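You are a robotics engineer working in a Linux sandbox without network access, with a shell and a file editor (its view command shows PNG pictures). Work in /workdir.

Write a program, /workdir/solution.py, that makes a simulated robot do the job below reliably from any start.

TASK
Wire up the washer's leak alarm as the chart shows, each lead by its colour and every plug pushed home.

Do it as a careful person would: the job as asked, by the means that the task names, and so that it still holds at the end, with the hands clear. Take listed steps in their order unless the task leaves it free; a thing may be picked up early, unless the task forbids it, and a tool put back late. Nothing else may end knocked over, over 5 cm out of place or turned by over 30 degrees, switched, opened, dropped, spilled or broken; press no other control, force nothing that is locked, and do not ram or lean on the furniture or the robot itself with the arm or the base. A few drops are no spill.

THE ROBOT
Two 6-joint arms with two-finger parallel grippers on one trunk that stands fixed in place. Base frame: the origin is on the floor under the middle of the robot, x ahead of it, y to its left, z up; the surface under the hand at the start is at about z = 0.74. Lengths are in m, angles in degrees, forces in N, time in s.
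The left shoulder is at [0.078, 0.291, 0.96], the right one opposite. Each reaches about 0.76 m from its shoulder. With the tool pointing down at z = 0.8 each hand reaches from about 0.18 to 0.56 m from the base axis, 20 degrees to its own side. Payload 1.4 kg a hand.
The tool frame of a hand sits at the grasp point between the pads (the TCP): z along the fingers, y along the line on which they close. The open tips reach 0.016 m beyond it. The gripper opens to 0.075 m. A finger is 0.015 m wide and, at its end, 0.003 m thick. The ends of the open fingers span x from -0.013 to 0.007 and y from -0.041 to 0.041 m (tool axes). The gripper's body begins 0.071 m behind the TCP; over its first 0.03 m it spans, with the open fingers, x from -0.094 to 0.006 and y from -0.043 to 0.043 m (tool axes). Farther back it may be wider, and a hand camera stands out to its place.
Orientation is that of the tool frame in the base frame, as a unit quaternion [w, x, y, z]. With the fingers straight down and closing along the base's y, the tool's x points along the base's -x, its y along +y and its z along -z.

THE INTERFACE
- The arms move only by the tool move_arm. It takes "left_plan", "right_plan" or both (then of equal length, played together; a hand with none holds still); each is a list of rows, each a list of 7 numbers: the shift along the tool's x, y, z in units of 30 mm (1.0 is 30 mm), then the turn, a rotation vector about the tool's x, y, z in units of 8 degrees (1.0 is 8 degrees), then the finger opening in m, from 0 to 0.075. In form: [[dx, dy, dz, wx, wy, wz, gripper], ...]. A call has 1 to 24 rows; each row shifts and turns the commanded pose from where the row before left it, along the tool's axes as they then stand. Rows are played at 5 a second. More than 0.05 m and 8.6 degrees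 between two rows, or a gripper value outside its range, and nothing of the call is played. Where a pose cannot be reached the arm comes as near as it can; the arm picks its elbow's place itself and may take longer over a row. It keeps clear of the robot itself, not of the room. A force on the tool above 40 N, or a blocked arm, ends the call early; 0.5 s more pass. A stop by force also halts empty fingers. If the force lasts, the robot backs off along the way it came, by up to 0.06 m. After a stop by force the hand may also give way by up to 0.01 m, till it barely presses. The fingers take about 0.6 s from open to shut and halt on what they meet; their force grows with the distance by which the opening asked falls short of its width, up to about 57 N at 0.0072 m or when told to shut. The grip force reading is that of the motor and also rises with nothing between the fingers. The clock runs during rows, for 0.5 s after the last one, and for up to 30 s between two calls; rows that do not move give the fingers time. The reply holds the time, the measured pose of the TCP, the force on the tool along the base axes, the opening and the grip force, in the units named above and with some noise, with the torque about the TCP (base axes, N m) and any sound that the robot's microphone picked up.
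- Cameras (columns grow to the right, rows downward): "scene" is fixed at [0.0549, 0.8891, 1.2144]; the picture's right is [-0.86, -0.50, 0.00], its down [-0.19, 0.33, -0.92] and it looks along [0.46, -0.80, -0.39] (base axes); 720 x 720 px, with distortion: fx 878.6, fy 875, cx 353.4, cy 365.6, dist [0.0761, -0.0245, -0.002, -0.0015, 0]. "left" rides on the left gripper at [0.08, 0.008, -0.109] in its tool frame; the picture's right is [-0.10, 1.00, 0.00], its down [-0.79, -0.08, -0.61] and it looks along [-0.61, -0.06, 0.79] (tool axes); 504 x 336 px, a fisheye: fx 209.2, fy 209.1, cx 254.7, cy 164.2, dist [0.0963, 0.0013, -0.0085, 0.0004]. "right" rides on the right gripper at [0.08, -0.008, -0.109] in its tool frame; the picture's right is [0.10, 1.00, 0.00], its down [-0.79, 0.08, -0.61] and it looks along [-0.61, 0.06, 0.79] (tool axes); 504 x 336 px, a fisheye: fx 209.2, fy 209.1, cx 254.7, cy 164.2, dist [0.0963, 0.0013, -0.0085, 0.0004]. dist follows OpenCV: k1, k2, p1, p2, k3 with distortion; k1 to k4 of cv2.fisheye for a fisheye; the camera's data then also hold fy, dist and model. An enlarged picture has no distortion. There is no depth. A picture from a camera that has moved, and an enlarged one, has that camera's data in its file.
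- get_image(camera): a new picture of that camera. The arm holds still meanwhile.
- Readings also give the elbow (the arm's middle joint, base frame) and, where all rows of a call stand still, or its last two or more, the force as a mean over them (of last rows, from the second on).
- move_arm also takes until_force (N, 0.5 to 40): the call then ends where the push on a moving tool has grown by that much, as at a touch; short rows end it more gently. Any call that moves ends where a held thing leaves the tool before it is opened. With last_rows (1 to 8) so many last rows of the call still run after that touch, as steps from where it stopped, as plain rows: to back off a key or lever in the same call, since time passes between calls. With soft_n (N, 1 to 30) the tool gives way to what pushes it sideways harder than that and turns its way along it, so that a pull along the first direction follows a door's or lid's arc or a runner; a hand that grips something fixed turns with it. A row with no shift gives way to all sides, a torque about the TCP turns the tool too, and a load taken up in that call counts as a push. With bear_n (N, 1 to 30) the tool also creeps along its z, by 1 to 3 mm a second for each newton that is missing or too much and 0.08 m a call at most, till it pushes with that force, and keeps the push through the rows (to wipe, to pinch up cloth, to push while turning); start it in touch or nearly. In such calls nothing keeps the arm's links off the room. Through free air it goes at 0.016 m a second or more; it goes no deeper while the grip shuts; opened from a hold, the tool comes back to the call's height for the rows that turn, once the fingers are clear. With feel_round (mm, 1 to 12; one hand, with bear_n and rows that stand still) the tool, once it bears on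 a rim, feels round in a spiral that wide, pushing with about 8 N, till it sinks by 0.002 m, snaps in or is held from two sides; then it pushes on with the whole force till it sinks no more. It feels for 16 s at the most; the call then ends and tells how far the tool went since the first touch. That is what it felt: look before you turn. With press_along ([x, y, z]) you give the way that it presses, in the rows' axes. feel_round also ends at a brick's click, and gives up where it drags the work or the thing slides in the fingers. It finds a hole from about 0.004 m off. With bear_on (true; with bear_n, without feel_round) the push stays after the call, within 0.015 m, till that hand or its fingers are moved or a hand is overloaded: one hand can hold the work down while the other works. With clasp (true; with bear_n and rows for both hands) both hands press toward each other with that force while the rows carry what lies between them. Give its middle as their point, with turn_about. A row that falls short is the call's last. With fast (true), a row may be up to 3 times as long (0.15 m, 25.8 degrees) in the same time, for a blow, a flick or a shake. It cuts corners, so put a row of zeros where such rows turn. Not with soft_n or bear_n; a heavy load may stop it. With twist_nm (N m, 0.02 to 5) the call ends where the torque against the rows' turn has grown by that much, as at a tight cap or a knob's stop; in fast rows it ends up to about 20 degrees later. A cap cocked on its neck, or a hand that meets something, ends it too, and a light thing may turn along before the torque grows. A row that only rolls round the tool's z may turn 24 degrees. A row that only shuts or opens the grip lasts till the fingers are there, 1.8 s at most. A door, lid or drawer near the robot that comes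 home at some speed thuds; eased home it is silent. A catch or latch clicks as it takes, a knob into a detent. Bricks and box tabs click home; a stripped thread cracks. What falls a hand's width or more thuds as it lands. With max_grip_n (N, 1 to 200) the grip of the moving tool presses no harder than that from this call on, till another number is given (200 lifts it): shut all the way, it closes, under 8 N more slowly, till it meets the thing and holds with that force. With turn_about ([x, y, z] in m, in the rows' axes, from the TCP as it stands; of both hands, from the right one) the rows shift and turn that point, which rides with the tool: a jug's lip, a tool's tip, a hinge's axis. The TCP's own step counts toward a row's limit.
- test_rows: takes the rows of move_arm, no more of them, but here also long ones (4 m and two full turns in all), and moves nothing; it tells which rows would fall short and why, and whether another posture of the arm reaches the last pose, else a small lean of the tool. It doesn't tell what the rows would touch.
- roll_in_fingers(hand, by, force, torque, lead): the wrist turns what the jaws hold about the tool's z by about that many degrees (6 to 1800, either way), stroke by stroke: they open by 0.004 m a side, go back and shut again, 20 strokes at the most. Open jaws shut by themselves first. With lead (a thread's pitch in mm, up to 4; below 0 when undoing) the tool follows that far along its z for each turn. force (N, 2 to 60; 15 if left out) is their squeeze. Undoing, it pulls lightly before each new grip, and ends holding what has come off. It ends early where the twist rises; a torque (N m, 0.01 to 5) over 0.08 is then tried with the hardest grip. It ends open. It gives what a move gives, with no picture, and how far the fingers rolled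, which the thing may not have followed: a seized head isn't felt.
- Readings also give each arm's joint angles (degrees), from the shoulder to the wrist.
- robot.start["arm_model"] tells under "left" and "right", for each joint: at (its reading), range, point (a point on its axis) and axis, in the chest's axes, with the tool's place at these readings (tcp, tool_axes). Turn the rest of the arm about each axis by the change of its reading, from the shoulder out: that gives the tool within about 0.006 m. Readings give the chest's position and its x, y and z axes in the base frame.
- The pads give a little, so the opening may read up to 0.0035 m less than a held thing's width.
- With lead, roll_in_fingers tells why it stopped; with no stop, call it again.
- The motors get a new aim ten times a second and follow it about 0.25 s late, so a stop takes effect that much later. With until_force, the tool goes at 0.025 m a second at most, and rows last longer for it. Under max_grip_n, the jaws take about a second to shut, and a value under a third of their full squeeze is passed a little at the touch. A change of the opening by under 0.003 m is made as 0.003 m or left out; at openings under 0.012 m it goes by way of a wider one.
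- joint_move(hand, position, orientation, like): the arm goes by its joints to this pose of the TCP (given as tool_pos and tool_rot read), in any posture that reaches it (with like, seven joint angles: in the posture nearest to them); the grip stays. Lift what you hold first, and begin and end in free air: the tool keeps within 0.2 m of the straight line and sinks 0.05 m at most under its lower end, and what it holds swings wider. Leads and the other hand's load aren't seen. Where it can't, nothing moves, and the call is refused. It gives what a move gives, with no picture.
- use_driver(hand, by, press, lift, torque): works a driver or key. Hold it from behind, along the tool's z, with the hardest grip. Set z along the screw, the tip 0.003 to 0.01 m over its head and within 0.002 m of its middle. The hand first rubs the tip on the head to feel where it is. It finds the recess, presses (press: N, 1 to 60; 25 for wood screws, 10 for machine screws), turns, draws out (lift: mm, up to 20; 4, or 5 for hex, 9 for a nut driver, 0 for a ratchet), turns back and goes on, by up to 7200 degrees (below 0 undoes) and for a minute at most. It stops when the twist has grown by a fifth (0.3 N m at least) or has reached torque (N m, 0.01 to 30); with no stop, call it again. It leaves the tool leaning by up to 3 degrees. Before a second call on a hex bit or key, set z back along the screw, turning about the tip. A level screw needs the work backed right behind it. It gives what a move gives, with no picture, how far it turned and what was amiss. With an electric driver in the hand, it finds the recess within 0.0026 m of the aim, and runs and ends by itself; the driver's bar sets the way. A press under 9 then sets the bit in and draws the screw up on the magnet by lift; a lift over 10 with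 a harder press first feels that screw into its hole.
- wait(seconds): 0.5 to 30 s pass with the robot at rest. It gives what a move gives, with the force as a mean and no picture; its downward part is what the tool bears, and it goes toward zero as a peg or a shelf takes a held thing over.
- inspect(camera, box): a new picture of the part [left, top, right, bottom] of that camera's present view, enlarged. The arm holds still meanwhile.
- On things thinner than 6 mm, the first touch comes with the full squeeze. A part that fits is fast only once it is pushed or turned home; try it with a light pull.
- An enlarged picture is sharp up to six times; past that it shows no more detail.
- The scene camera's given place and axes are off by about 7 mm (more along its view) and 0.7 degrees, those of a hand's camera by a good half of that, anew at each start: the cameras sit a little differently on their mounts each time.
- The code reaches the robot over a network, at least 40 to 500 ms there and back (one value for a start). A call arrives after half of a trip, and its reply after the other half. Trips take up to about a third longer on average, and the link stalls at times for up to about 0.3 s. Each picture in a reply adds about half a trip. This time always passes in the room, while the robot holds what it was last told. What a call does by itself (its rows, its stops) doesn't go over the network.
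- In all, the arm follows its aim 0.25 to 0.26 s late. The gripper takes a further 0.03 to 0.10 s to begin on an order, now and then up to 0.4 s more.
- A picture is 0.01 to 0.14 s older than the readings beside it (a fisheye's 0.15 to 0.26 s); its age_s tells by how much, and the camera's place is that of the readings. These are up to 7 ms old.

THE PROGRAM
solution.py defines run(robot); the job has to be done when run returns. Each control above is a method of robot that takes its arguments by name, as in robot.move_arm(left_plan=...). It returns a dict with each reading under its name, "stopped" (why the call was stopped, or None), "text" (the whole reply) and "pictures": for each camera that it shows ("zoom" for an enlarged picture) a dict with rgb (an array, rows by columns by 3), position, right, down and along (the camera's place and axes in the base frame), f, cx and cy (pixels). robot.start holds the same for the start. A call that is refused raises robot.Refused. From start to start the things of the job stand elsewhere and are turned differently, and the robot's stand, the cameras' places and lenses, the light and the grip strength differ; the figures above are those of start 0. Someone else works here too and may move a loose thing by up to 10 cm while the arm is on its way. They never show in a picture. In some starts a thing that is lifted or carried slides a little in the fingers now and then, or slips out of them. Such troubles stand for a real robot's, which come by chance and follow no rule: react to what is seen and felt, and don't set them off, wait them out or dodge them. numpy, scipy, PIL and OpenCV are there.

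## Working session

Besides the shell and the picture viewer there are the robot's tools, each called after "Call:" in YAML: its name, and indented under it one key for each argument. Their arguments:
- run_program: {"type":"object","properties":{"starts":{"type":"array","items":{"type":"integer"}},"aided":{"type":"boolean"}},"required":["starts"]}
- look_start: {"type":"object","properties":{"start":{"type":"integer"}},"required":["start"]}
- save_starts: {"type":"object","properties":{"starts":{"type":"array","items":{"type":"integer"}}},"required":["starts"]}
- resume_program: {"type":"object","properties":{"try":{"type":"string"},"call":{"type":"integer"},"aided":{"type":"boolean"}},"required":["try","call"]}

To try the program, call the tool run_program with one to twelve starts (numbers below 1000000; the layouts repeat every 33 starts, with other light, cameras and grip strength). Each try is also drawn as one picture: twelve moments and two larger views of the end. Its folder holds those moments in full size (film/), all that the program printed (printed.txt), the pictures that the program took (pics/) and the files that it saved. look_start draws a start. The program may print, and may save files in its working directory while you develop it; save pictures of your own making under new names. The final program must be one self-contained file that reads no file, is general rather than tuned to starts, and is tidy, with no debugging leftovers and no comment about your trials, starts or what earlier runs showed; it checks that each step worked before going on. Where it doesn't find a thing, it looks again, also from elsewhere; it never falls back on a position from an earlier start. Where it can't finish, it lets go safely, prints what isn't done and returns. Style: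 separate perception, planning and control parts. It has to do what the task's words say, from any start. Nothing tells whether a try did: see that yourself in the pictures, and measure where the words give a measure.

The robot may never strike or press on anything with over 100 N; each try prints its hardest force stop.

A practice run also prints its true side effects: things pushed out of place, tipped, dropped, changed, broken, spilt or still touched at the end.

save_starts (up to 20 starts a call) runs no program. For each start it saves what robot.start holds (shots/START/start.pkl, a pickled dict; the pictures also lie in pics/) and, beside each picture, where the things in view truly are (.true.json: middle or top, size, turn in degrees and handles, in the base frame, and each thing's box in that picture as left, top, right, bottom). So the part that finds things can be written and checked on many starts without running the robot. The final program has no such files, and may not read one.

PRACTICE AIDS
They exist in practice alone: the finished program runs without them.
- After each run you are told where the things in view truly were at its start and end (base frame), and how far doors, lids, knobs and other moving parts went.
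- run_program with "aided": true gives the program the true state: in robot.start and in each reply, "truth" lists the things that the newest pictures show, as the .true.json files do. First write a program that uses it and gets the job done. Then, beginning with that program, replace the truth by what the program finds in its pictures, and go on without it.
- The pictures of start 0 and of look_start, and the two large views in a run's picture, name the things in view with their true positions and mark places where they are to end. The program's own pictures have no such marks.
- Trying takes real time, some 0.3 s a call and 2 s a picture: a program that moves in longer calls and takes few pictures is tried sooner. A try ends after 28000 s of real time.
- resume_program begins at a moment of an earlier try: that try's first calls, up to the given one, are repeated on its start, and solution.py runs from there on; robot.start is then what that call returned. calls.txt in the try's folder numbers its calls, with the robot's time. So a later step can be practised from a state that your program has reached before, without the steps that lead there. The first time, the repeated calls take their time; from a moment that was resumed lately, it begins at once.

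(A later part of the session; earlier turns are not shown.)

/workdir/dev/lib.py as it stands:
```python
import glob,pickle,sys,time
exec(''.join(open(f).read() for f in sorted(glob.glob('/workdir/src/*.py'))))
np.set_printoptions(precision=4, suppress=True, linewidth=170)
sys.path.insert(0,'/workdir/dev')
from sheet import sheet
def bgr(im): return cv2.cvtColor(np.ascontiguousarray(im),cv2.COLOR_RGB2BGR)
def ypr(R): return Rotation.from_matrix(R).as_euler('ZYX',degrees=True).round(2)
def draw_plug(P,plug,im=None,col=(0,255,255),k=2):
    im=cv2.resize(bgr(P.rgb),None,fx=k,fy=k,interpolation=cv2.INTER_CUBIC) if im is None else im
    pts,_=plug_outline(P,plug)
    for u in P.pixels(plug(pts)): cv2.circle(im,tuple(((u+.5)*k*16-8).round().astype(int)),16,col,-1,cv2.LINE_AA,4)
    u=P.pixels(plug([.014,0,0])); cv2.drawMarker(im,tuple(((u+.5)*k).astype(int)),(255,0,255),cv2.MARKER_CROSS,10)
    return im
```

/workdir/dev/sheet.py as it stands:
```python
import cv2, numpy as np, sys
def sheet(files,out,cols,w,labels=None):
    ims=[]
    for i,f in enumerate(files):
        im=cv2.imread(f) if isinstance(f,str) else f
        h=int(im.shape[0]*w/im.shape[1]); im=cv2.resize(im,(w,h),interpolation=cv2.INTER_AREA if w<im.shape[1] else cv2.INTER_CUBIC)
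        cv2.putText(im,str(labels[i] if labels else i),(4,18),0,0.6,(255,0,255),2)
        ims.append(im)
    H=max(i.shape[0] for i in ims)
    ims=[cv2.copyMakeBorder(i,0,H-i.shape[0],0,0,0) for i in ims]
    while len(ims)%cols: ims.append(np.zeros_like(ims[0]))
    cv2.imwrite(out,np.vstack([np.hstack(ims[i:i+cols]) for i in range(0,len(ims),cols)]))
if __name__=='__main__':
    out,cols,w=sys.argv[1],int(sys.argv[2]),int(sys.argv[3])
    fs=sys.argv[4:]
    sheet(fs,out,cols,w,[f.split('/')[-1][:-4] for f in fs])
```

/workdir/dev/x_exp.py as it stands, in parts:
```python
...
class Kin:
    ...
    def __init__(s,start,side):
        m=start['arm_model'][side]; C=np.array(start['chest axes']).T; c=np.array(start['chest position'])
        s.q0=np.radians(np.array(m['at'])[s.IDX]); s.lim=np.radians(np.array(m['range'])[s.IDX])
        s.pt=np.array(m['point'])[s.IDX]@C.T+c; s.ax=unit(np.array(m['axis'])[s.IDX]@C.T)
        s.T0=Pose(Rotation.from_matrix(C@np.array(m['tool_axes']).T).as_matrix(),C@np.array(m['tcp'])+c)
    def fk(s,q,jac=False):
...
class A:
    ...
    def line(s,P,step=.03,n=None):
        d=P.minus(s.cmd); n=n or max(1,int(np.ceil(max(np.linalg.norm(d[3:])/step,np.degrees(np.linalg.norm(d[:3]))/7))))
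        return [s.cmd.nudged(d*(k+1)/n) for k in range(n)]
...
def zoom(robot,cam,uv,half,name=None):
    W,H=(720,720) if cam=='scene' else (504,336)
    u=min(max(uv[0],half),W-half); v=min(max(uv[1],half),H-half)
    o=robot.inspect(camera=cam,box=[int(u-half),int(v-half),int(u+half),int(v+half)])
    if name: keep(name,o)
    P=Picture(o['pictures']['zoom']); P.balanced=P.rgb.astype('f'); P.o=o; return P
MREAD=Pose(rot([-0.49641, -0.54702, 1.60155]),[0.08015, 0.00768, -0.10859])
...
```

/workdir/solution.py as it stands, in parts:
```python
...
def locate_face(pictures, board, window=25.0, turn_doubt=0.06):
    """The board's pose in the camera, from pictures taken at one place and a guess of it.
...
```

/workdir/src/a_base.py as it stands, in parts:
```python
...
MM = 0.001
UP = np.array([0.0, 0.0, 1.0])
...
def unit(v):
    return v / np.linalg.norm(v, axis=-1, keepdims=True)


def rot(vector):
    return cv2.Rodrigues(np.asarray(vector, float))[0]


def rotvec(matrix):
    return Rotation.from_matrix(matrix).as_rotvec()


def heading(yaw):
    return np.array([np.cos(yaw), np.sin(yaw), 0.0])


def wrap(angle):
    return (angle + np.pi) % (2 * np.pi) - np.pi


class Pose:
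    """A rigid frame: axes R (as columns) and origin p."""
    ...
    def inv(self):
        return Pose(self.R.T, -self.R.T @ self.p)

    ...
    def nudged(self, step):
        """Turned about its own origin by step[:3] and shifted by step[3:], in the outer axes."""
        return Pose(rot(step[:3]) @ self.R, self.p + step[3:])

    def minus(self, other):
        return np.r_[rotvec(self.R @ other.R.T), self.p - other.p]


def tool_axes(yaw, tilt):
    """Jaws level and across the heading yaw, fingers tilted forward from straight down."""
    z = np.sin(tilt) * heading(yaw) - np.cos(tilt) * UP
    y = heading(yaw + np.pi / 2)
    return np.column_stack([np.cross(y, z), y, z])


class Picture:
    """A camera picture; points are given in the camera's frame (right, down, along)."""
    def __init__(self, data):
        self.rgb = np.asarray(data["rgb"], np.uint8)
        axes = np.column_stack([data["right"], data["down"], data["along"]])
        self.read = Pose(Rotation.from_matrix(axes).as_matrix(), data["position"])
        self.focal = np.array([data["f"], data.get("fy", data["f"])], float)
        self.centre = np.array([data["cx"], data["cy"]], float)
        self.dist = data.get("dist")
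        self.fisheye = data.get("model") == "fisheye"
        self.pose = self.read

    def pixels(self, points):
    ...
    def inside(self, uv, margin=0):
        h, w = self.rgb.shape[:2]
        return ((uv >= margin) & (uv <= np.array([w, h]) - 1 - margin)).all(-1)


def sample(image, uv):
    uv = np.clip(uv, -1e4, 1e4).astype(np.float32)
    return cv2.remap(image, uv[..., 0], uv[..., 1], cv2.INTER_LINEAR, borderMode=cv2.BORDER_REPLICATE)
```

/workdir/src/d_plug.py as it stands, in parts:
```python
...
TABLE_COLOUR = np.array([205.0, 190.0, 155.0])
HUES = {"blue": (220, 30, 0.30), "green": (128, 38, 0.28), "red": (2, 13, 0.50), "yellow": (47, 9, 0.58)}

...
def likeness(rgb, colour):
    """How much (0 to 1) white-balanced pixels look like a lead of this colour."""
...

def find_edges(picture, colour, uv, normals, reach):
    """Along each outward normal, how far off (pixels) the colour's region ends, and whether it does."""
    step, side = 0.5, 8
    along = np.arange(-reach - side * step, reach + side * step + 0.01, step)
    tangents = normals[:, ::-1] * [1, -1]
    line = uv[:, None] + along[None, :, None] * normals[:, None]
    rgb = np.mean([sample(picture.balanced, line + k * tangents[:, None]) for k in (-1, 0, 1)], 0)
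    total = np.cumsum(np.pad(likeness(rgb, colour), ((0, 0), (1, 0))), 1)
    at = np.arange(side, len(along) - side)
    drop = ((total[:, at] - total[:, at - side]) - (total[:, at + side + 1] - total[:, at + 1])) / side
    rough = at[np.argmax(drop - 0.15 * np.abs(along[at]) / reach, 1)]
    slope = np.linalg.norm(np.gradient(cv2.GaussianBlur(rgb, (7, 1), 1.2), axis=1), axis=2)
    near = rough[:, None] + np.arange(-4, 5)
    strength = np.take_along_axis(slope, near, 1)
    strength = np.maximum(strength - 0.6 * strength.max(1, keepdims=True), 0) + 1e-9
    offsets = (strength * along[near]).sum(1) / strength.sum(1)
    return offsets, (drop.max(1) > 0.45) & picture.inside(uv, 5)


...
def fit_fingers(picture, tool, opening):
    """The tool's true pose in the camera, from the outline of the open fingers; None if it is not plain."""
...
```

```bash
cd /workdir; cat >> src/b_model.py <<'E'
E
python - <<'E'
s=open('/workdir/src/b_model.py').read().rstrip('\n')+'''
FINGER_SHIFT = np.array([1.0, -0.6, -10.0])  # of this frame from the one that the arm reports

TABLE_Z = 0.74
SOCKET_HEIGHT = 38.0
# Boxes (lower and upper corner, board frame) that the hands keep out of.
BOARD_SOLIDS = np.array([
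    [(-11, -358, -38), (72, 281, -22)],  # base plate
    [(0, -334, -23), (62, 257, 36)],  # housings
    [(10, 105, 35), (52, 270, 70)],  # valve bodies
    [(6, -170, 35), (56, -117, 50)],  # horn
    [(6, -327, 35), (56, -274, 46)],  # probe
], float)


'''
open('/workdir/src/b_model.py','w').write(s)
E
cat > src/e_kin.py <<'E'
# ======================================================================================
# Planning: kinematics
# ======================================================================================

JOINTS = [0, 1, 3, 4, 5, 6]


class Chain:
    """The six joints of an arm as the motors report them (base frame, radians)."""

    def __init__(self, start, side):
        model = start["arm_model"][side]
        chest = Pose(np.transpose(start["chest axes"]), start["chest position"])
        self.at = np.radians(np.array(model["at"])[JOINTS])
        self.limits = np.radians(np.array(model["range"])[JOINTS])
        self.points = chest(np.array(model["point"])[JOINTS])
        self.axes = unit(np.array(model["axis"])[JOINTS] @ chest.R.T)
        self.tool = Pose(Rotation.from_matrix(chest.R @ np.transpose(model["tool_axes"])).as_matrix(),
                         chest(model["tcp"]))
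        self.shoulder = self.points[0]

    def links(self, q):
        pose, axes, points = Pose(), [], []
        for axis, point, angle in zip(self.axes, self.points, q - self.at):
            axes.append(pose.R @ axis)
            points.append(pose(point))
            turn = rot(axis * angle)
            pose = pose @ Pose(turn, point - turn @ point)
        return pose @ self.tool, np.array(axes), np.array(points)

    def pose(self, q):
        return self.links(q)[0]

    def slopes(self, q, point=None):
        """The tool's pose, and its turn and a point's shift for each joint."""
        pose, axes, points = self.links(q)
        return pose, np.r_[axes.T, np.cross(axes, (pose.p if point is None else point) - points).T]

    def guess(self, pose):
        """Joint angles of the right posture for a pose."""
        away = pose.p - self.shoulder
        azimuth, yaw = np.arctan2(away[1], away[0]), np.arctan2(-pose.R[0, 1], pose.R[1, 1])
        return np.array([-azimuth, 0.6, 1.7, 0.5, np.pi / 2, np.clip(wrap(yaw - azimuth), -2.0, 2.0)])

    def solve(self, pose, near=None, margin=0.05):
        """Joint angles for a pose, at least margin from their limits; None where there are none."""
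        q = self.guess(pose) if near is None else near
        for _ in range(40):
            now, slopes = self.slopes(q)
            miss = pose.minus(now)
            if np.abs(miss).max() < 1e-5:
                return q if self.allows(q, margin) else None
            step = np.linalg.solve(slopes.T @ slopes + 1e-7 * np.eye(6), slopes.T @ miss)
            q = np.clip(q + step * min(1.0, 0.4 / np.abs(step).max()), *(self.limits + [-0.02, 0.02]).T)
        return None

    def allows(self, q, margin):
        return bool(((q > self.limits[:, 0] + margin) & (q < self.limits[:, 1] - margin)).all())


class Hand:
    """Where an arm's fingers and camera truly are for given joint readings."""

    DOUBT = np.r_[np.radians([1.5] * 6), np.radians([1.5] * 3), [3 * MM] * 3]

    def __init__(self, start, side):
        self.side, self.chain = side, Chain(start, side)
        self.mount = self.chain.tool.inv @ Picture(start["pictures"][side]).read
        self.fingers = self.mount.inv @ Pose(p=FINGER_SHIFT * MM)  # in the camera
        self.errors = np.zeros(12)  # of the joint readings, and of the gripper on the wrist

    def offset(self, errors):
        return Pose(p=FINGER_SHIFT * MM).nudged(errors[6:])

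    def pose(self, q, errors=None):
        errors = self.errors if errors is None else errors
        return self.chain.pose(q + errors[:6]) @ self.offset(errors)

    def camera(self, q, errors=None):
        return self.pose(q, errors) @ self.fingers.inv

    def solve(self, pose, near=None, margin=0.05):
        """Joint readings at which the fingers have this pose, or None."""
        q = self.chain.solve(pose @ self.offset(self.errors).inv, None if near is None else near + self.errors[:6], 0)
        return q - self.errors[:6] if q is not None and self.chain.allows(q - self.errors[:6], margin) else None

    def route(self, q_from, q_to, step):
        """Joint readings along a straight line of the fingers, in steps of at most this length."""
        a, b = self.pose(q_from), self.pose(q_to)
        count = int(np.ceil(max(np.linalg.norm(b.p - a.p) / step, np.abs(q_to - q_from).max() / (3.5 * step), 1)))
        path = []
        for share in np.arange(1, count) / count:
            q = q_from + share * (q_to - q_from)
            straight = self.solve(Pose(self.pose(q).R, a.p + share * (b.p - a.p)), q, 0.02)
            path.append(q if straight is None else straight)
        return path + [q_to]


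class Calibration:
    """Estimates the board's place and both hands' errors together, from sightings of the board's front."""

    SLOP = np.r_[np.radians([0.5] * 3), [1.5 * MM] * 3]

    def __init__(self, hands, place):
        self.hands = hands
        self.state = np.r_[place[:2], TABLE_Z + SOCKET_HEIGHT * MM, 0.0, np.zeros(12 * len(hands))]
        self.spread = np.diag(np.r_[0.05, 0.05, 2 * MM, 0.3, np.tile(Hand.DOUBT, len(hands))] ** 2)

    @property
    def board(self):
        return self.board_of(self.state)

    @staticmethod
    def board_of(state):
        return Pose(rot(UP * state[3]), state[:3])

    def expected(self, hand, q, state):
        errors = state[4:].reshape(-1, 12)[self.hands.index(hand)]
        return hand.camera(q, errors).inv @ self.board_of(state)

    def update(self, hand, q, fit):
        """Takes in a sighting and returns the board's best pose in that camera; None if it is implausible."""
        noise = np.linalg.inv(fit.information + np.diag([1.0] * 3 + [10.0] * 3)) * 4
        state = self.state
        for _ in range(2):
            expected = self.expected(hand, q, state)
            slopes = np.column_stack([self.expected(hand, q, state + step).minus(expected) / 1e-5
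                                      for step in np.eye(len(state)) * 1e-5])
            lever = np.eye(6)
            lever[3:, :3] = np.cross(np.eye(3), expected.p - hand.fingers.p).T
            total = slopes @ self.spread @ slopes.T + lever @ np.diag(self.SLOP**2) @ lever.T + noise
            surprise = fit.board.minus(expected) + slopes @ (state - self.state)
            weighed = np.linalg.solve(total, surprise)
            state = self.state + self.spread @ slopes.T @ weighed
        if surprise @ weighed > 150:
            return None
        self.state = state
        self.spread = self.spread - self.spread @ slopes.T @ np.linalg.solve(total, slopes @ self.spread)
        for each, errors in zip(self.hands, state[4:].reshape(-1, 12)):
            each.errors = errors
        return fit.board.nudged(-noise @ weighed)


E
cat > src/g_arm.py <<'E'
# ======================================================================================
# Control
# ======================================================================================

ROW_SHIFT, ROW_TURN, MOST_ROWS = 0.03, np.radians(8), 24
WIDE_OPEN = 0.075
STIFFNESS = np.array([80.0, 80.0, 80.0, 10.0, 10.0, 10.0])  # N m per radian
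FRICTION = np.radians([0.17, 0.75, 0.4, 0.5, 0.4, 0.35])  # how far a joint trails its command


class Setback(Exception):
    """A step did not work out; the job goes on from a new look."""


class Arm:
    """Moves one arm in terms of its joint readings and takes its pictures."""

    def __init__(self, robot, side):
        self.robot, self.side = robot, side
        self.hand = Hand(robot.start, side)
        self.chain = self.hand.chain
        self.note(robot.start)
        self.aim, self.opening = self.q, WIDE_OPEN
        self.sag, self.friction = np.zeros(6), FRICTION.copy()
        self.lens = Picture(robot.start["pictures"][side])
        self.gain = white_balance(self.lens)

    @property
    def pose(self):
        return self.hand.pose(self.q)

    def note(self, reply):
        q = np.radians(np.array(reply[self.side + "_joint angles"])[JOINTS])
        pose, slopes = self.chain.slopes(q)
        self.q = q + np.linalg.pinv(slopes[3:]) @ (np.array(reply[self.side + "_tool_pos"]) - pose.p)
        self.width = reply[self.side + "_gripper_width"]

    def rows(self, path):
        """The rows that lead the command through these joint angles, with the angles reached by each."""
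        rows, q, pose = [], self.aim, self.chain.pose(self.aim)
        for goal in path:
            whole = self.chain.pose(goal).minus(pose)
            count = int(max(np.linalg.norm(whole[3:]) / 0.046, np.linalg.norm(whole[:3]) / ROW_TURN)) + 1
            for q_next in np.linspace(q, goal, count + 1)[1:]:
                following = self.chain.pose(q_next)
                step = pose.inv @ following
                rows.append((np.r_[step.p / ROW_SHIFT, rotvec(step.R) / ROW_TURN, self.opening].tolist(), q_next))
                q, pose = q_next, following
        return rows

    def follow(self, path):
        """Plays the commands and returns what was heard. Raises Setback if the robot stops the move."""
        rows, heard = self.rows(path), ""
        for first in range(0, len(rows), MOST_ROWS):
            part = rows[first:first + MOST_ROWS]
            reply = self.robot.move_arm(**{self.side + "_plan": [row for row, _ in part]})
            self.note(reply)
            self.aim = part[-1][1]
            heard += " ".join(line for line in reply["text"].splitlines() if line.startswith("heard"))
            if reply["stopped"]:
                self.restart("now the measured one" in reply["stopped"])
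                raise Setback(reply["stopped"] + " " + heard)
        return heard

    def restart(self, known):
        """Makes the command equal to where the arm is."""
        self.aim = self.q
        if not known:
            pose, like = self.chain.pose(self.q), np.insert(np.degrees(self.q), 2, 0.0)
            self.note(self.robot.joint_move(hand=self.side, position=pose.p.tolist(), like=like.tolist(),
                                            orientation=np.roll(Rotation.from_matrix(pose.R).as_quat(), 1).tolist()))

    def lead(self, q_from, q_to):
        """How far the command has to run ahead for the joints to come from one place to the other."""
        change = q_to - q_from
        return np.where(np.abs(change) > np.radians(0.07), self.sag + self.friction * np.sign(change),
                        np.clip(self.aim - self.q, self.sag - self.friction, self.sag + self.friction))

    def move(self, goals, step=0.035, rest=0, free=True):
        """Goes in straight lines through these joint readings; free says that nothing is touched at the end."""
        path = [self.q]
        for goal in goals:
            path += self.hand.route(path[-1], goal, step)
        commands = [b + self.lead(a, b) for a, b in zip(path, path[1:])]
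        before, way = self.q, np.sign(path[-1] - path[-2])
        self.follow(commands + commands[-1:] * rest)
        lag = self.aim - self.q
        if free and np.abs(lag - self.sag).max() > np.radians(6):
            self.restart(False)
            raise Setback(f"the {self.side} arm did not get where it was sent")
        if free:
            moved = np.abs(self.q - before) > np.radians(0.25)
            surprise = np.where(moved, lag - self.sag - self.friction * way, 0.0)
            self.friction = np.clip(self.friction + 0.1 * surprise * way, 0.4 * FRICTION, 2.5 * FRICTION)
            self.sag = np.clip(self.sag + 0.5 * surprise, lag - 1.3 * self.friction, lag + 1.3 * self.friction)

    def joints(self, pose):
        q = self.hand.solve(pose, self.q, 0.02)
        if q is None:
            q = self.hand.solve(pose, None, 0.02)
        if q is None:
            raise Setback(f"a place is out of the {self.side} arm's reach")
        return q

    def reach(self, *poses, **options):
        self.move([self.joints(pose) for pose in poses], **options)

    def settle(self, pose, tolerance, tries=4, step=0.012):
        """Corrects until the fingers are within tolerance (along the base axes) of the pose."""
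        for _ in range(tries):
            if (np.abs(self.pose.p - pose.p) < tolerance).all():
                break
            self.reach(pose, step=step, rest=1)

    def grip(self, opening):
        self.opening = opening
        self.follow([self.aim] * 2)

    def look(self, points=None, margin=4):
        """An enlarged picture that shows these points (base frame) as far as possible, or else the whole view."""
        height, width = self.lens.rgb.shape[:2]
        box = [0, 0, width, height]
        if points is not None:
            uv = self.lens.pixels(self.hand.camera(self.q).inv(points))
            low, high = np.clip([uv.min(0) - margin, uv.max(0) + margin], 0, [width, height])
            half = np.minimum(np.maximum((high - low) / 2, max(42, 0.2 * (high - low).max())), [width / 2, height / 2])
            middle = np.clip((low + high) / 2, half, [width, height] - half)
            box = [int(v) for v in np.r_[middle - half, middle + half]]
        picture = Picture(self.robot.inspect(camera=self.side, box=box)["pictures"]["zoom"])
        picture.q = self.chain.solve(picture.read @ self.hand.mount.inv, self.q, -1.0)
        picture.pose = self.hand.camera(picture.q)
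        picture.balanced = np.minimum(picture.rgb * self.gain, 255).astype(np.float32)
        picture.fingers, picture.opening = self.hand.fingers, self.width
        return picture


E
python - <<'E'
s=open('/workdir/src/d_plug.py').read()
s=s.replace('''def find_edges(''','''def white_balance(picture):
    """Gains for red, green and blue that give the table its usual colour in a picture from above it."""
    below = picture.pose.p[:2] + np.random.default_rng(0).uniform([0.03, -0.2], [0.2, 0.2], (3000, 2))
    uv = picture.pixels(picture.pose.inv(np.c_[below, np.full(len(below), TABLE_Z)]))
    colours = sample(picture.rgb, uv[picture.inside(uv)][None])[0].astype(float)
    brightness = colours.sum(1)
    return TABLE_COLOUR / np.median(colours[brightness > 0.7 * np.percentile(brightness, 80)], 0)


def find_edges(''',1)
open('/workdir/src/d_plug.py','w').write(s)
E
cat > dev/t8.py <<'E'
from lib import *
G=[];ims=[]
for i in range(33):
    st=pickle.load(open(f'shots/{i}/start.pkl','rb'))
    for side in ('left','right'):
        P=Picture(st['pictures'][side]); g=white_balance(P); G.append(g)
        if side=='left': ims.append(bgr(np.clip(P.rgb*g,0,255).astype('uint8'))[::-1,::-1].copy())
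G=np.array(G); print(G.min(0),G.max(0),G.mean(0))
cv2.imwrite('view/a.png',np.vstack([np.hstack([cv2.resize(m,None,fx=.66,fy=.66,interpolation=cv2.INTER_AREA) for m in ims[r*6:r*6+6]]) for r in range(5)]))
h=Hand(st,'left'); t=time.time()
for yaw in (0,60,110,-60,-110,150):
  for tilt in (0,30):
    q=h.solve(Pose(tool_axes(np.radians(yaw),np.radians(tilt)),[.4,.2,.76])); print(yaw,tilt,None if q is None else np.degrees(q).round())
print(time.time()-t)
E
PYTHONPATH=dev python dev/t8.py
```

```text
Traceback (most recent call last):
  File "/workdir/dev/t8.py", line 1, in <module>
    from lib import *
  File "/workdir/dev/lib.py", line 2, in <module>
    exec(''.join(open(f).read() for f in sorted(glob.glob('/workdir/src/*.py'))))
    ~~~~^^^^^^^^^^^^^^^^^^^^^^^^^^^^^^^^^^^^^^^^^^^^^^^^^^^^^^^^^^^^^^^^^^^^^^^^^
  File "<string>", line 4, in <module>
ModuleNotFoundError: No module named 'cv2'
```

View /workdir/view/a.png

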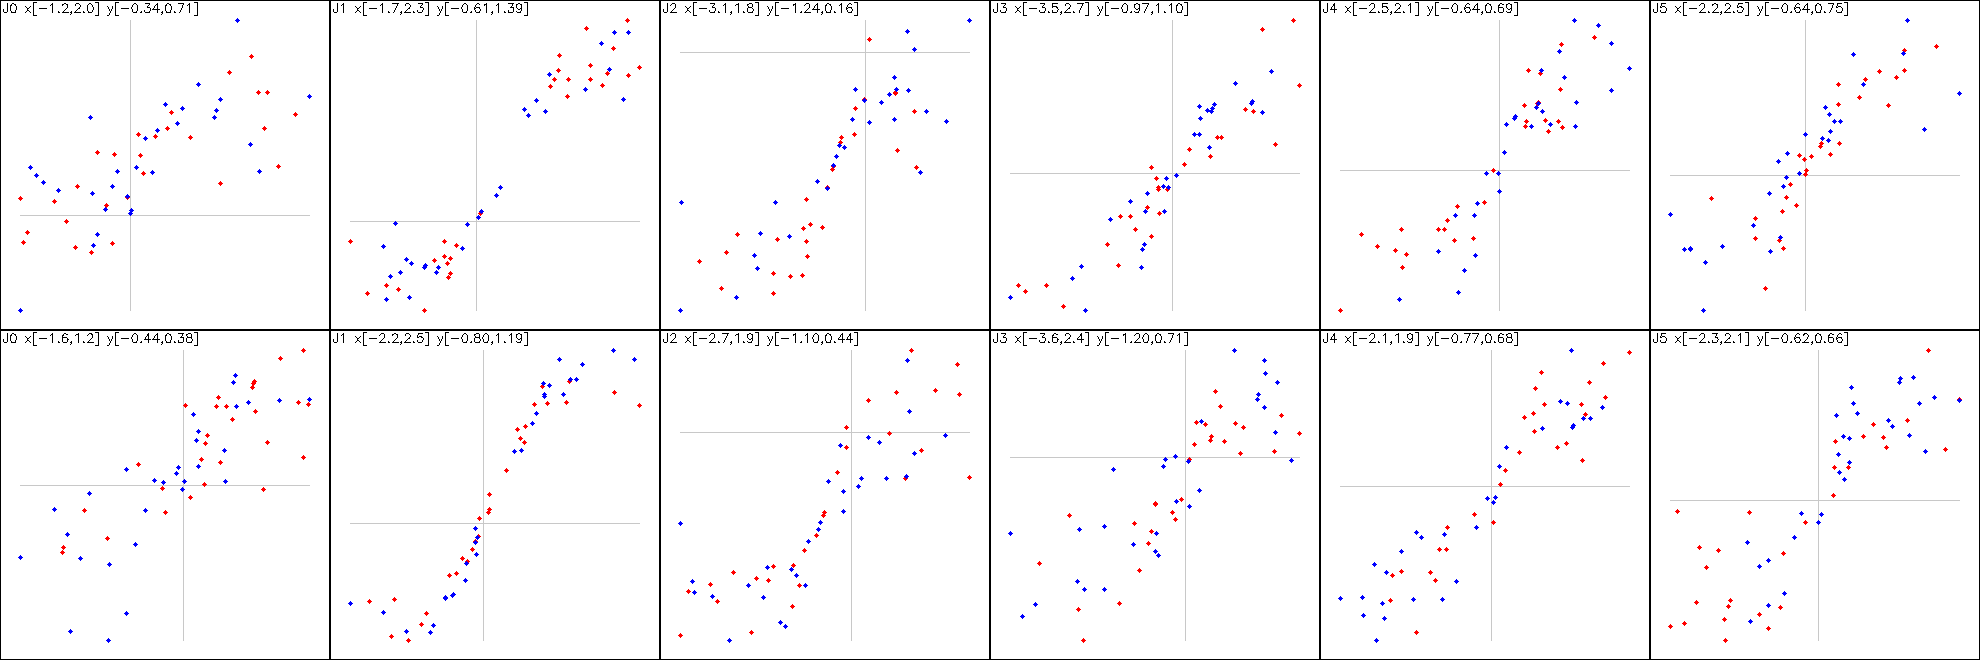

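```bash
cd /workdir; python dev/t8.py
```

```text
[0.8039 0.7451 0.6078] [1.1919 1.195  1.1654] [1.0021 0.988  0.9311]
0 0 [14. 44. 99. 37. 90. 14.]
0 30 [ 18.  28. 133.  -9.  99.  16.]
60 0 [ 10.  39. 109.  32.  90.  70.]
60 30 [ 23.  35. 116.  25. 120.  82.]
110 0 None
110 30 None
-60 0 [ 21.  42. 102.  35.  90. -39.]
-60 30 [ 12.  30. 128.   2.  68. -44.]
-110 0 [ 24.  37. 113.  31.  90. -86.]
-110 30 [  10.   39.  109.   38.   60. -101.]
150 0 None
150 30 None
0.035599470138549805
```

View /workdir/view/a.png

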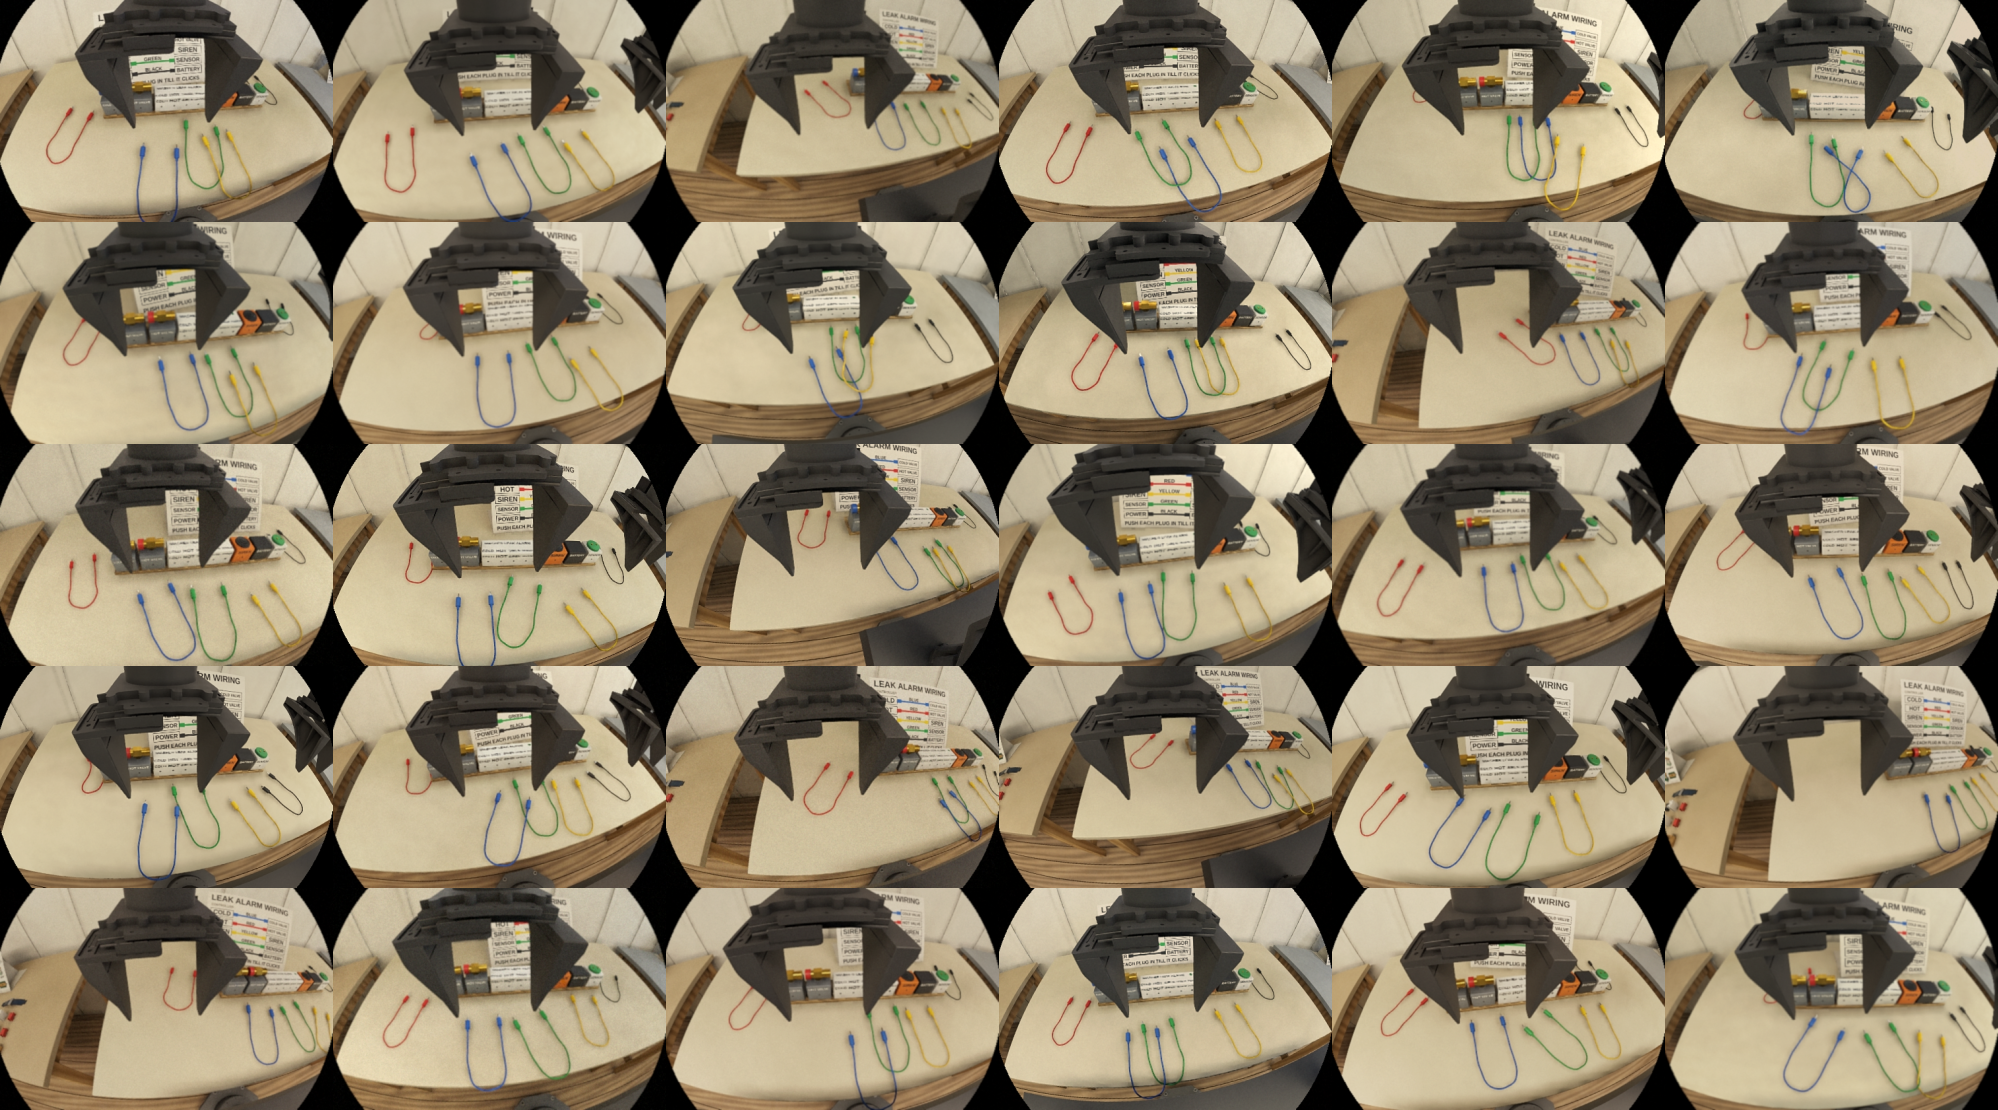

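```bash
cd /workdir; python - <<'E'
s=open('src/d_plug.py').read()
s=s.replace('''HUES = {"blue": (220, 30, 0.30), "green": (128, 38, 0.28), "red": (2, 13, 0.50), "yellow": (47, 9, 0.58)}''','''HUES = {"blue": (220, 30, 0.30), "green": (128, 38, 0.28), "red": (2, 13, 0.50), "yellow": (47, 9, 0.58),
        "orange": (24, 9, 0.68)}  # middle and spread of the hue, least saturation''')
s+='''def spot_siren(picture):
    """Roughly where the orange siren stands (base frame), or None."""
    xs, ys = np.arange(0.3, 0.8, 0.004), np.arange(-0.55, 0.35, 0.004)
    grid = np.stack(np.broadcast_arrays(xs[:, None], ys[None], TABLE_Z + 0.055), -1)
    uv = picture.pixels(picture.pose.inv(grid))
    orange = cv2.GaussianBlur(likeness(sample(picture.balanced, uv), "orange") * picture.inside(uv), (0, 0), 5)
    _, best, _, (column, row) = cv2.minMaxLoc(orange)
    return grid[row, column] if best > 0.25 else None


'''
open('src/d_plug.py','w').write(s)
s=open('src/a_base.py').read()
s=s.replace("        self.pose = self.read\n","        self.pose = self.read\n")
open('src/a_base.py','w').write(s)
E
cat > dev/x_survey.py <<'E'
import pickle
np.set_printoptions(precision=4, suppress=True, linewidth=170)
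def ypr(R): return Rotation.from_matrix(R).as_euler('ZYX',degrees=True).round(2)
def view_pose(hand,point,distance,elevation,yaw):
    R=tool_axes(yaw,np.radians(77)-elevation)
    eye=point-distance*(np.cos(elevation)*heading(yaw)-np.sin(elevation)*UP)
    return Pose(R,eye-R@hand.fingers.inv.p)
def run(robot):
    out={'start':robot.start}
    def keep(n,P): out[n]={k:v for k,v in P.__dict__.items() if k not in('balanced','read','pose','fingers')}|{k:(getattr(P,k).R,getattr(P,k).p) for k in('read','pose','fingers')}; return P
    L,R=arms=[Arm(robot,'left'),Arm(robot,'right')]
    D=np.radians
    for a,s in ((L,1),(R,-1)):
        a.park=Pose(tool_axes(0,D(35)),[.27,s*.42,1.0])
        a.reach(Pose(tool_axes(0,D(0)),[.27,s*.42,.95]),rest=1)
        P=keep(a.side+'fingers',a.look(a.pose(np.array([[6,-50,-25],[6,50,-25],[6,-45,30],[6,45,30]])*MM),10))
        f=fit_fingers(P,a.hand.fingers,a.width); print('fingers',None if f is None else ((f.p-a.hand.fingers.p)/MM).round(1))
        if f is not None: a.hand.fingers=f
        a.reach(a.park,rest=1)
    keep('leftover',L.look())
    P=keep('rightover',R.look())
    siren=spot_siren(P); print('siren',siren)
    cal=Calibration([L.hand,R.hand],siren+[-.02,.1435,0])
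    for a,ys in ((R,(-.16,.0)),(L,(.15,.0))):
        for y in ys:
            B=cal.board; yaw=cal.state[3]
            a.reach(view_pose(a.hand,B([0,y,.01]),.27,D(35),yaw+(0 if y else D(15)*(1 if a is R else -1))),rest=1)
            P=keep(f'{a.side}face{y}',a.look(B(np.array([[0,y+.11,.06],[0,y-.11,.06],[0,y+.11,-.04],[0,y-.11,-.04]]))))
            for dy in (0,.15,-.15):
                f=locate_face([P],P.pose.inv@B@Pose(rot([0,0,dy]),[0,y,0])@Pose(p=[0,-y,0]),window=30,turn_doubt=.12)
                if f: break
            if f is None: print('no face'); continue
            r=cal.update(a.hand,P.q,f); b=a.hand.camera(P.q)@f.board
            print(a.side,y,dy,len(f.marks),round(f.error,2),r is not None,cal.state[:4],b.p,ypr(b.R))
        s=1 if a is L else -1
        for k,(x,y,e) in enumerate(((.34,.13,70),(.34,.42,70),(.62,.42,52))):
            p=np.array([x,s*y,TABLE_Z])
            a.reach(view_pose(a.hand,p,.42,D(e),0),rest=1)
            keep(f'{a.side}table{k}',a.look(p+np.array([[i*.15,j*.2,0] for i in(-1,1) for j in (-1,1)])))
        a.reach(a.park)
    out['state']=cal.state
    pickle.dump(out,open('survey.pkl','wb'))
E
cat src/*.py dev/x_survey.py > solution.py
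```

```text
(no output)
```

Call:
run_program:
  starts: [0]
  aided: true

```text
start 0: the program crashed; ended at 17 s after 12 calls; force stops 0; side effects: none; picture: runs/020_start0/film.png
truly, at the start (base frame, m): blue lead middle [0.24, 0.174, 0.743]; blue plug middle [0.358, 0.201, 0.747], turned -99.0 degrees; blue plug middle [0.343, 0.111, 0.747], turned -99.0 degrees; red lead middle [0.402, 0.45, 0.743]; red plug middle [0.523, 0.459, 0.747], turned -108.0 degrees; red plug middle [0.494, 0.372, 0.747], turned -108.0 degrees; yellow lead middle [0.26, -0.032, 0.744]; yellow plug middle [0.369, 0.02, 0.747], turned -83.0 degrees; yellow plug middle [0.374, -0.065, 0.747], turned -85.0 degrees; green lead middle [0.307, 0.041, 0.743]; green plug middle [0.433, 0.065, 0.747], turned -103.0 degrees; green plug middle [0.398, -0.027, 0.747], turned -96.0 degrees; black lead middle [0.562, -0.363, 0.743]; black plug middle [0.661, -0.297, 0.747], turned -79.0 degrees; black plug middle [0.678, -0.388, 0.747], turned -79.0 degrees
truly, at the end (base frame, m): blue lead middle [0.24, 0.174, 0.743]; blue plug middle [0.358, 0.201, 0.747], turned -99.0 degrees; blue plug middle [0.343, 0.111, 0.747], turned -99.0 degrees; red lead middle [0.402, 0.45, 0.743]; red plug middle [0.523, 0.459, 0.747], turned -108.0 degrees; red plug middle [0.494, 0.372, 0.747], turned -108.0 degrees; yellow lead middle [0.26, -0.032, 0.744]; yellow plug middle [0.369, 0.02, 0.747], turned -83.0 degrees; yellow plug middle [0.374, -0.065, 0.747], turned -85.0 degrees; green lead middle [0.307, 0.041, 0.743]; green plug middle [0.433, 0.065, 0.747], turned -103.0 degrees; green plug middle [0.398, -0.027, 0.747], turned -96.0 degrees; black lead middle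 [0.562, -0.363, 0.743]; black plug middle [0.661, -0.297, 0.747], turned -79.0 degrees; black plug middle [0.678, -0.388, 0.747], turned -79.0 degrees; wiring chart middle [0.721, 0.144, 0.873], turned -84.0 degrees
fingers [-7.6 -1.   2.4]
fingers [-0.6 -3.6 -4.9]
siren [ 0.464 -0.106  0.795]
right -0.16 0 31 0.62 True [ 0.4909  0.0535  0.7786 -0.0037] [0.4905 0.0533 0.7782] [-0.23  0.34 -0.09]
right 0.0 0 30 0.74 True [0.4907 0.0544 0.7785 0.0061] [0.4902 0.0547 0.7787] [0.42 0.11 0.25]
Traceback (most recent call last):
  File "solution.py", line 868, in run
    a.reach(view_pose(a.hand,p,.42,D(e),0),rest=1)
    ~~~~~~~^^^^^^^^^^^^^^^^^^^^^^^^^^^^^^^^^^^^^^^
  File "solution.py", line 800, in reach
    self.move([self.joints(pose) for pose in poses], **options)
               ~~~~~~~~~~~^^^^^^
  File "solution.py", line 796, in joints
    raise Setback(f"a place is out of the {self.side} arm's reach")
<run_path>.Setback: a place is out of the right arm's reach
```

```bash
cd /workdir; python - <<'E'
s=open('dev/x_survey.py').read()
s=s.replace("a.reach(view_pose(a.hand,p,.42,D(e),0),rest=1)","""while a.hand.solve(view_pose(a.hand,p,.38,D(e),0)) is None and e>30: e-=4
            print(e,end=' '); a.reach(view_pose(a.hand,p,.38,D(e),0),rest=1)""")
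s=s.replace("out['state']=cal.state","out['state']=cal.state; print(np.degrees(cal.state[4:].reshape(2,12)[:,:9]).round(1),(cal.state[4:].reshape(2,12)[:,9:]/MM).round(1))")
open('dev/x_survey.py','w').write(s)
E
cat src/*.py dev/x_survey.py > solution.py
```

```text
(no output)
```

Call:
run_program:
  starts: [0,1,2,3]
  aided: true

```text
start 0: the program ran to its end; ended at 46 s after 30 calls; force stops 0; side effects: none; picture: runs/021_start0/film.png
truly, at the start (base frame, m): blue lead middle [0.24, 0.174, 0.743]; blue plug middle [0.358, 0.201, 0.747], turned -99.0 degrees; blue plug middle [0.343, 0.111, 0.747], turned -99.0 degrees; red lead middle [0.402, 0.45, 0.743]; red plug middle [0.523, 0.459, 0.747], turned -108.0 degrees; red plug middle [0.494, 0.372, 0.747], turned -108.0 degrees; yellow lead middle [0.26, -0.032, 0.744]; yellow plug middle [0.369, 0.02, 0.747], turned -83.0 degrees; yellow plug middle [0.374, -0.065, 0.747], turned -85.0 degrees; green lead middle [0.307, 0.041, 0.743]; green plug middle [0.433, 0.065, 0.747], turned -103.0 degrees; green plug middle [0.398, -0.027, 0.747], turned -96.0 degrees; black lead middle [0.562, -0.363, 0.743]; black plug middle [0.661, -0.297, 0.747], turned -79.0 degrees; black plug middle [0.678, -0.388, 0.747], turned -79.0 degrees
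truly, at the end (base frame, m): blue lead middle [0.24, 0.174, 0.743]; blue plug middle [0.358, 0.201, 0.747], turned -99.0 degrees; blue plug middle [0.343, 0.111, 0.747], turned -99.0 degrees; red lead middle [0.402, 0.45, 0.743]; red plug middle [0.523, 0.459, 0.747], turned -108.0 degrees; red plug middle [0.494, 0.372, 0.747], turned -108.0 degrees; yellow lead middle [0.26, -0.032, 0.744]; yellow plug middle [0.369, 0.02, 0.747], turned -83.0 degrees; yellow plug middle [0.374, -0.065, 0.747], turned -85.0 degrees; green lead middle [0.307, 0.041, 0.743]; green plug middle [0.433, 0.065, 0.747], turned -103.0 degrees; green plug middle [0.398, -0.027, 0.747], turned -96.0 degrees; black lead middle [0.562, -0.363, 0.743]; black plug middle [0.678, -0.388, 0.747], turned -79.0 degrees
fingers [-7.6 -1.   2.4]
fingers [-0.6 -3.6 -4.9]
siren [ 0.464 -0.106  0.795]
right -0.16 0 31 0.62 True [ 0.4908  0.0535  0.7786 -0.0041] [0.4904 0.0533 0.7782] [-0.25  0.35 -0.09]
right 0.0 0 30 0.75 True [0.4908 0.0543 0.7785 0.0049] [0.4903 0.0546 0.7787] [0.35 0.11 0.26]
70 70 52 left 0.15 0 27 0.76 True [0.487  0.0573 0.7789 0.0173] [0.4868 0.0576 0.7787] [1.13 0.25 0.11]
left 0.0 0 29 0.84 True [0.4891 0.0543 0.779  0.0145] [0.4892 0.0545 0.7789] [ 0.67  0.42 -0.03]
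70 70 52 [[ 0.6  0.3 -0.3 -1.4 -0.3 -0.2  1.2 -1.7  0.1]
 [ 0.3  0.3  0.3 -1.1  0.4 -0.  -1.3 -1.6  0.2]] [[ 0.6  0.7  1.2]
 [ 0.4 -1.   1.1]]

start 1: the program ran to its end; ended at 45 s after 30 calls; force stops 0; side effects: none; picture: runs/021_start1/film.png
truly, at the start (base frame, m): blue lead middle [0.256, 0.118, 0.743]; blue plug middle [0.347, 0.198, 0.747], turned -72.0 degrees; blue plug middle [0.377, 0.11, 0.747], turned -72.0 degrees; red lead middle [0.333, 0.414, 0.743]; red plug middle [0.431, 0.485, 0.747], turned -77.0 degrees; red plug middle [0.452, 0.395, 0.747], turned -77.0 degrees; yellow lead middle [0.264, -0.163, 0.743]; yellow plug middle [0.354, -0.083, 0.747], turned -71.0 degrees; yellow plug middle [0.385, -0.17, 0.747], turned -71.0 degrees; green lead middle [0.299, -0.014, 0.743]; green plug middle [0.397, 0.057, 0.747], turned -77.0 degrees; green plug middle [0.418, -0.033, 0.747], turned -77.0 degrees; black lead middle [0.592, -0.279, 0.747]; black plug middle [0.703, -0.215, 0.747], turned -106.0 degrees; black plug middle [0.679, -0.304, 0.747], turned -106.0 degrees
truly, at the end (base frame, m): blue lead middle [0.256, 0.118, 0.743]; blue plug middle [0.347, 0.198, 0.747], turned -72.0 degrees; blue plug middle [0.377, 0.11, 0.747], turned -72.0 degrees; red lead middle [0.333, 0.414, 0.743]; red plug middle [0.431, 0.485, 0.747], turned -77.0 degrees; red plug middle [0.452, 0.395, 0.747], turned -77.0 degrees; yellow lead middle [0.264, -0.163, 0.743]; yellow plug middle [0.354, -0.083, 0.747], turned -71.0 degrees; yellow plug middle [0.385, -0.17, 0.747], turned -71.0 degrees; green lead middle [0.299, -0.014, 0.743]; green plug middle [0.397, 0.057, 0.747], turned -77.0 degrees; green plug middle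 [0.418, -0.033, 0.747], turned -77.0 degrees; black lead middle [0.592, -0.279, 0.747]; black plug middle [0.703, -0.215, 0.747], turned -106.0 degrees; black plug middle [0.679, -0.304, 0.747], turned -106.0 degrees
fingers [-1.6 -7.1  7.1]
fingers [ 1.5 -3.7 -0.7]
siren [ 0.516 -0.058  0.795]
right -0.16 0 26 0.74 True [0.4875 0.0546 0.7783 0.004 ] [0.487  0.0548 0.7784] [0.23 0.26 0.07]
right 0.0 0 30 0.72 True [0.4899 0.0546 0.7783 0.0065] [0.4897 0.0548 0.7787] [0.48 0.18 0.34]
70 70 52 left 0.15 0 27 0.72 True [0.4854 0.0574 0.7786 0.0206] [0.4853 0.0576 0.7785] [1.27 0.11 0.07]
left 0.0 0 29 0.82 True [0.4866 0.0562 0.7786 0.02  ] [0.4863 0.0558 0.7786] [ 0.99  0.39 -0.18]
70 70 52 [[-0.   0.5 -0.  -0.7 -0.1 -0.2  0.7 -0.9  0.1]
 [ 0.5  0.6 -0.1 -0.8  1.4 -0.7  0.2 -1.7 -0.7]] [[ 0.2  0.5  0.7]
 [-0.1 -0.3  1. ]]

start 2: the program ran to its end; ended at 45 s after 30 calls; force stops 0; side effects: none; picture: runs/021_start2/film.png
truly, at the start (base frame, m): blue lead middle [0.359, 0.264, 0.743]; blue plug middle [0.473, 0.305, 0.747], turned -93.0 degrees; blue plug middle [0.469, 0.213, 0.747], turned -93.0 degrees; red lead middle [0.498, 0.446, 0.743]; red plug middle [0.565, 0.546, 0.747], turned -56.0 degrees; red plug middle [0.616, 0.47, 0.747], turned -56.0 degrees; yellow lead middle [0.301, -0.067, 0.743]; yellow plug middle [0.418, -0.037, 0.747], turned -98.0 degrees; yellow plug middle [0.406, -0.128, 0.747], turned -98.0 degrees; green lead middle [0.349, 0.103, 0.743]; green plug middle [0.458, 0.154, 0.747], turned -87.0 degrees; green plug middle [0.463, 0.063, 0.747], turned -87.0 degrees; black lead middle [0.393, -0.4, 0.743]; black plug middle [0.464, -0.304, 0.747], turned -59.0 degrees; black plug middle [0.511,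 -0.383, 0.747], turned -59.0 degrees
truly, at the end (base frame, m): blue lead middle [0.359, 0.264, 0.743]; blue plug middle [0.473, 0.305, 0.747], turned -93.0 degrees; blue plug middle [0.469, 0.213, 0.747], turned -93.0 degrees; red lead middle [0.498, 0.446, 0.743]; red plug middle [0.565, 0.546, 0.747], turned -56.0 degrees; red plug middle [0.616, 0.47, 0.747], turned -56.0 degrees; yellow lead middle [0.301, -0.067, 0.743]; yellow plug middle [0.418, -0.037, 0.747], turned -98.0 degrees; yellow plug middle [0.406, -0.128, 0.747], turned -98.0 degrees; green lead middle [0.349, 0.103, 0.743]; green plug middle [0.458, 0.154, 0.747], turned -87.0 degrees; green plug middle [0.463, 0.063, 0.747], turned -87.0 degrees; black lead middle [0.393, -0.4, 0.743]; black plug middle [0.464, -0.304, 0.747], turned -59.0 degrees; black plug middle [0.511, -0.383, 0.747], turned -59.0 degrees
fingers [-3.6 -8.7 12.5]
fingers [ 2.4 -2.4  8.8]
siren [ 0.536 -0.062  0.795]
no face
no face
70 70 52 left 0.15 0 32 0.83 True [0.5241 0.1034 0.7783 0.0235] [0.5241 0.1034 0.7785] [1.36 0.06 0.01]
left 0.0 0 31 1.0 True [0.5232 0.1031 0.7784 0.0197] [0.5226 0.1021 0.7776] [ 0.92  0.35 -0.21]
70 70 52 [[ 0.2  0.7  1.   0.1 -0.1 -0.1 -0.  -0.4  0.1]
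 [ 0.   0.   0.   0.   0.   0.   0.   0.   0. ]] [[ 0.7 -0.2  0.6]
 [ 0.   0.   0. ]]

start 3: the program ran to its end; ended at 40 s after 30 calls; force stops 0; side effects: none; picture: runs/021_start3/film.png
truly, at the start (base frame, m): blue lead middle [0.285, 0.028, 0.743]; blue plug middle [0.378, 0.106, 0.747], turned -72.0 degrees; blue plug middle [0.406, 0.019, 0.747], turned -72.0 degrees; red lead middle [0.371, 0.402, 0.743]; red plug middle [0.491, 0.422, 0.747], turned -103.0 degrees; red plug middle [0.47, 0.333, 0.747], turned -103.0 degrees; yellow lead middle [0.352, -0.142, 0.743]; yellow plug middle [0.459, -0.086, 0.747], turned -85.0 degrees; yellow plug middle [0.468, -0.177, 0.747], turned -85.0 degrees; green lead middle [0.356, 0.09, 0.744]; green plug middle [0.443, 0.174, 0.747], turned -69.0 degrees; green plug middle [0.477, 0.088, 0.747], turned -69.0 degrees; black lead middle [0.637, -0.434, 0.743]; black plug middle [0.703, -0.334, 0.747], turned -56.0 degrees; black plug middle [0.754, -0.411, 0.747], turned -56.0 degrees
truly, at the end (base frame, m): blue lead middle [0.285, 0.028, 0.743]; blue plug middle [0.378, 0.106, 0.747], turned -72.0 degrees; blue plug middle [0.406, 0.019, 0.747], turned -72.0 degrees; red lead middle [0.371, 0.402, 0.743]; red plug middle [0.491, 0.422, 0.747], turned -103.0 degrees; red plug middle [0.47, 0.333, 0.747], turned -103.0 degrees; yellow lead middle [0.352, -0.142, 0.743]; yellow plug middle [0.459, -0.086, 0.747], turned -85.0 degrees; yellow plug middle [0.468, -0.177, 0.747], turned -85.0 degrees; green lead middle [0.356, 0.09, 0.744]; green plug middle [0.443, 0.174, 0.747], turned -69.0 degrees; green plug middle [0.477, 0.088, 0.747], turned -69.0 degrees; black lead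 middle [0.637, -0.434, 0.743]; black plug middle [0.703, -0.334, 0.747], turned -56.0 degrees; black plug middle [0.754, -0.411, 0.747], turned -56.0 degrees
fingers [-1.8 -4.5  4.6]
fingers [0.3 0.8 9.8]
siren [ 0.5   -0.086  0.795]
right -0.16 0 33 0.57 True [0.5315 0.0649 0.7787 0.0692] [0.531  0.0645 0.7781] [ 3.96  0.47 -0.12]
right 0.0 0 32 0.77 True [0.5443 0.0569 0.7786 0.0114] [0.5448 0.0571 0.7789] [0.98 0.02 0.36]
70 70 52 left 0.15 0 26 0.74 True [0.5444 0.0565 0.779  0.0114] [0.5438 0.0566 0.7788] [0.67 0.35 0.05]
left 0.0 0 29 0.83 True [0.5477 0.0527 0.7792 0.007 ] [0.5473 0.053  0.7787] [ 0.16  0.68 -0.12]
70 70 52 [[ 0.5  0.1 -1.  -2.1  0.5  0.3  0.1 -2.4 -0.3]
 [ 0.   0.6 -0.3 -1.8  1.6  1.9  0.3 -1.5  1.9]] [[ 0.5  0.   1.4]
 [-0.3  0.1  1.9]]
```

```bash
cd /workdir; ls runs | tail -5
```

```text
020_start0
021_start0
021_start1
021_start2
021_start3
```

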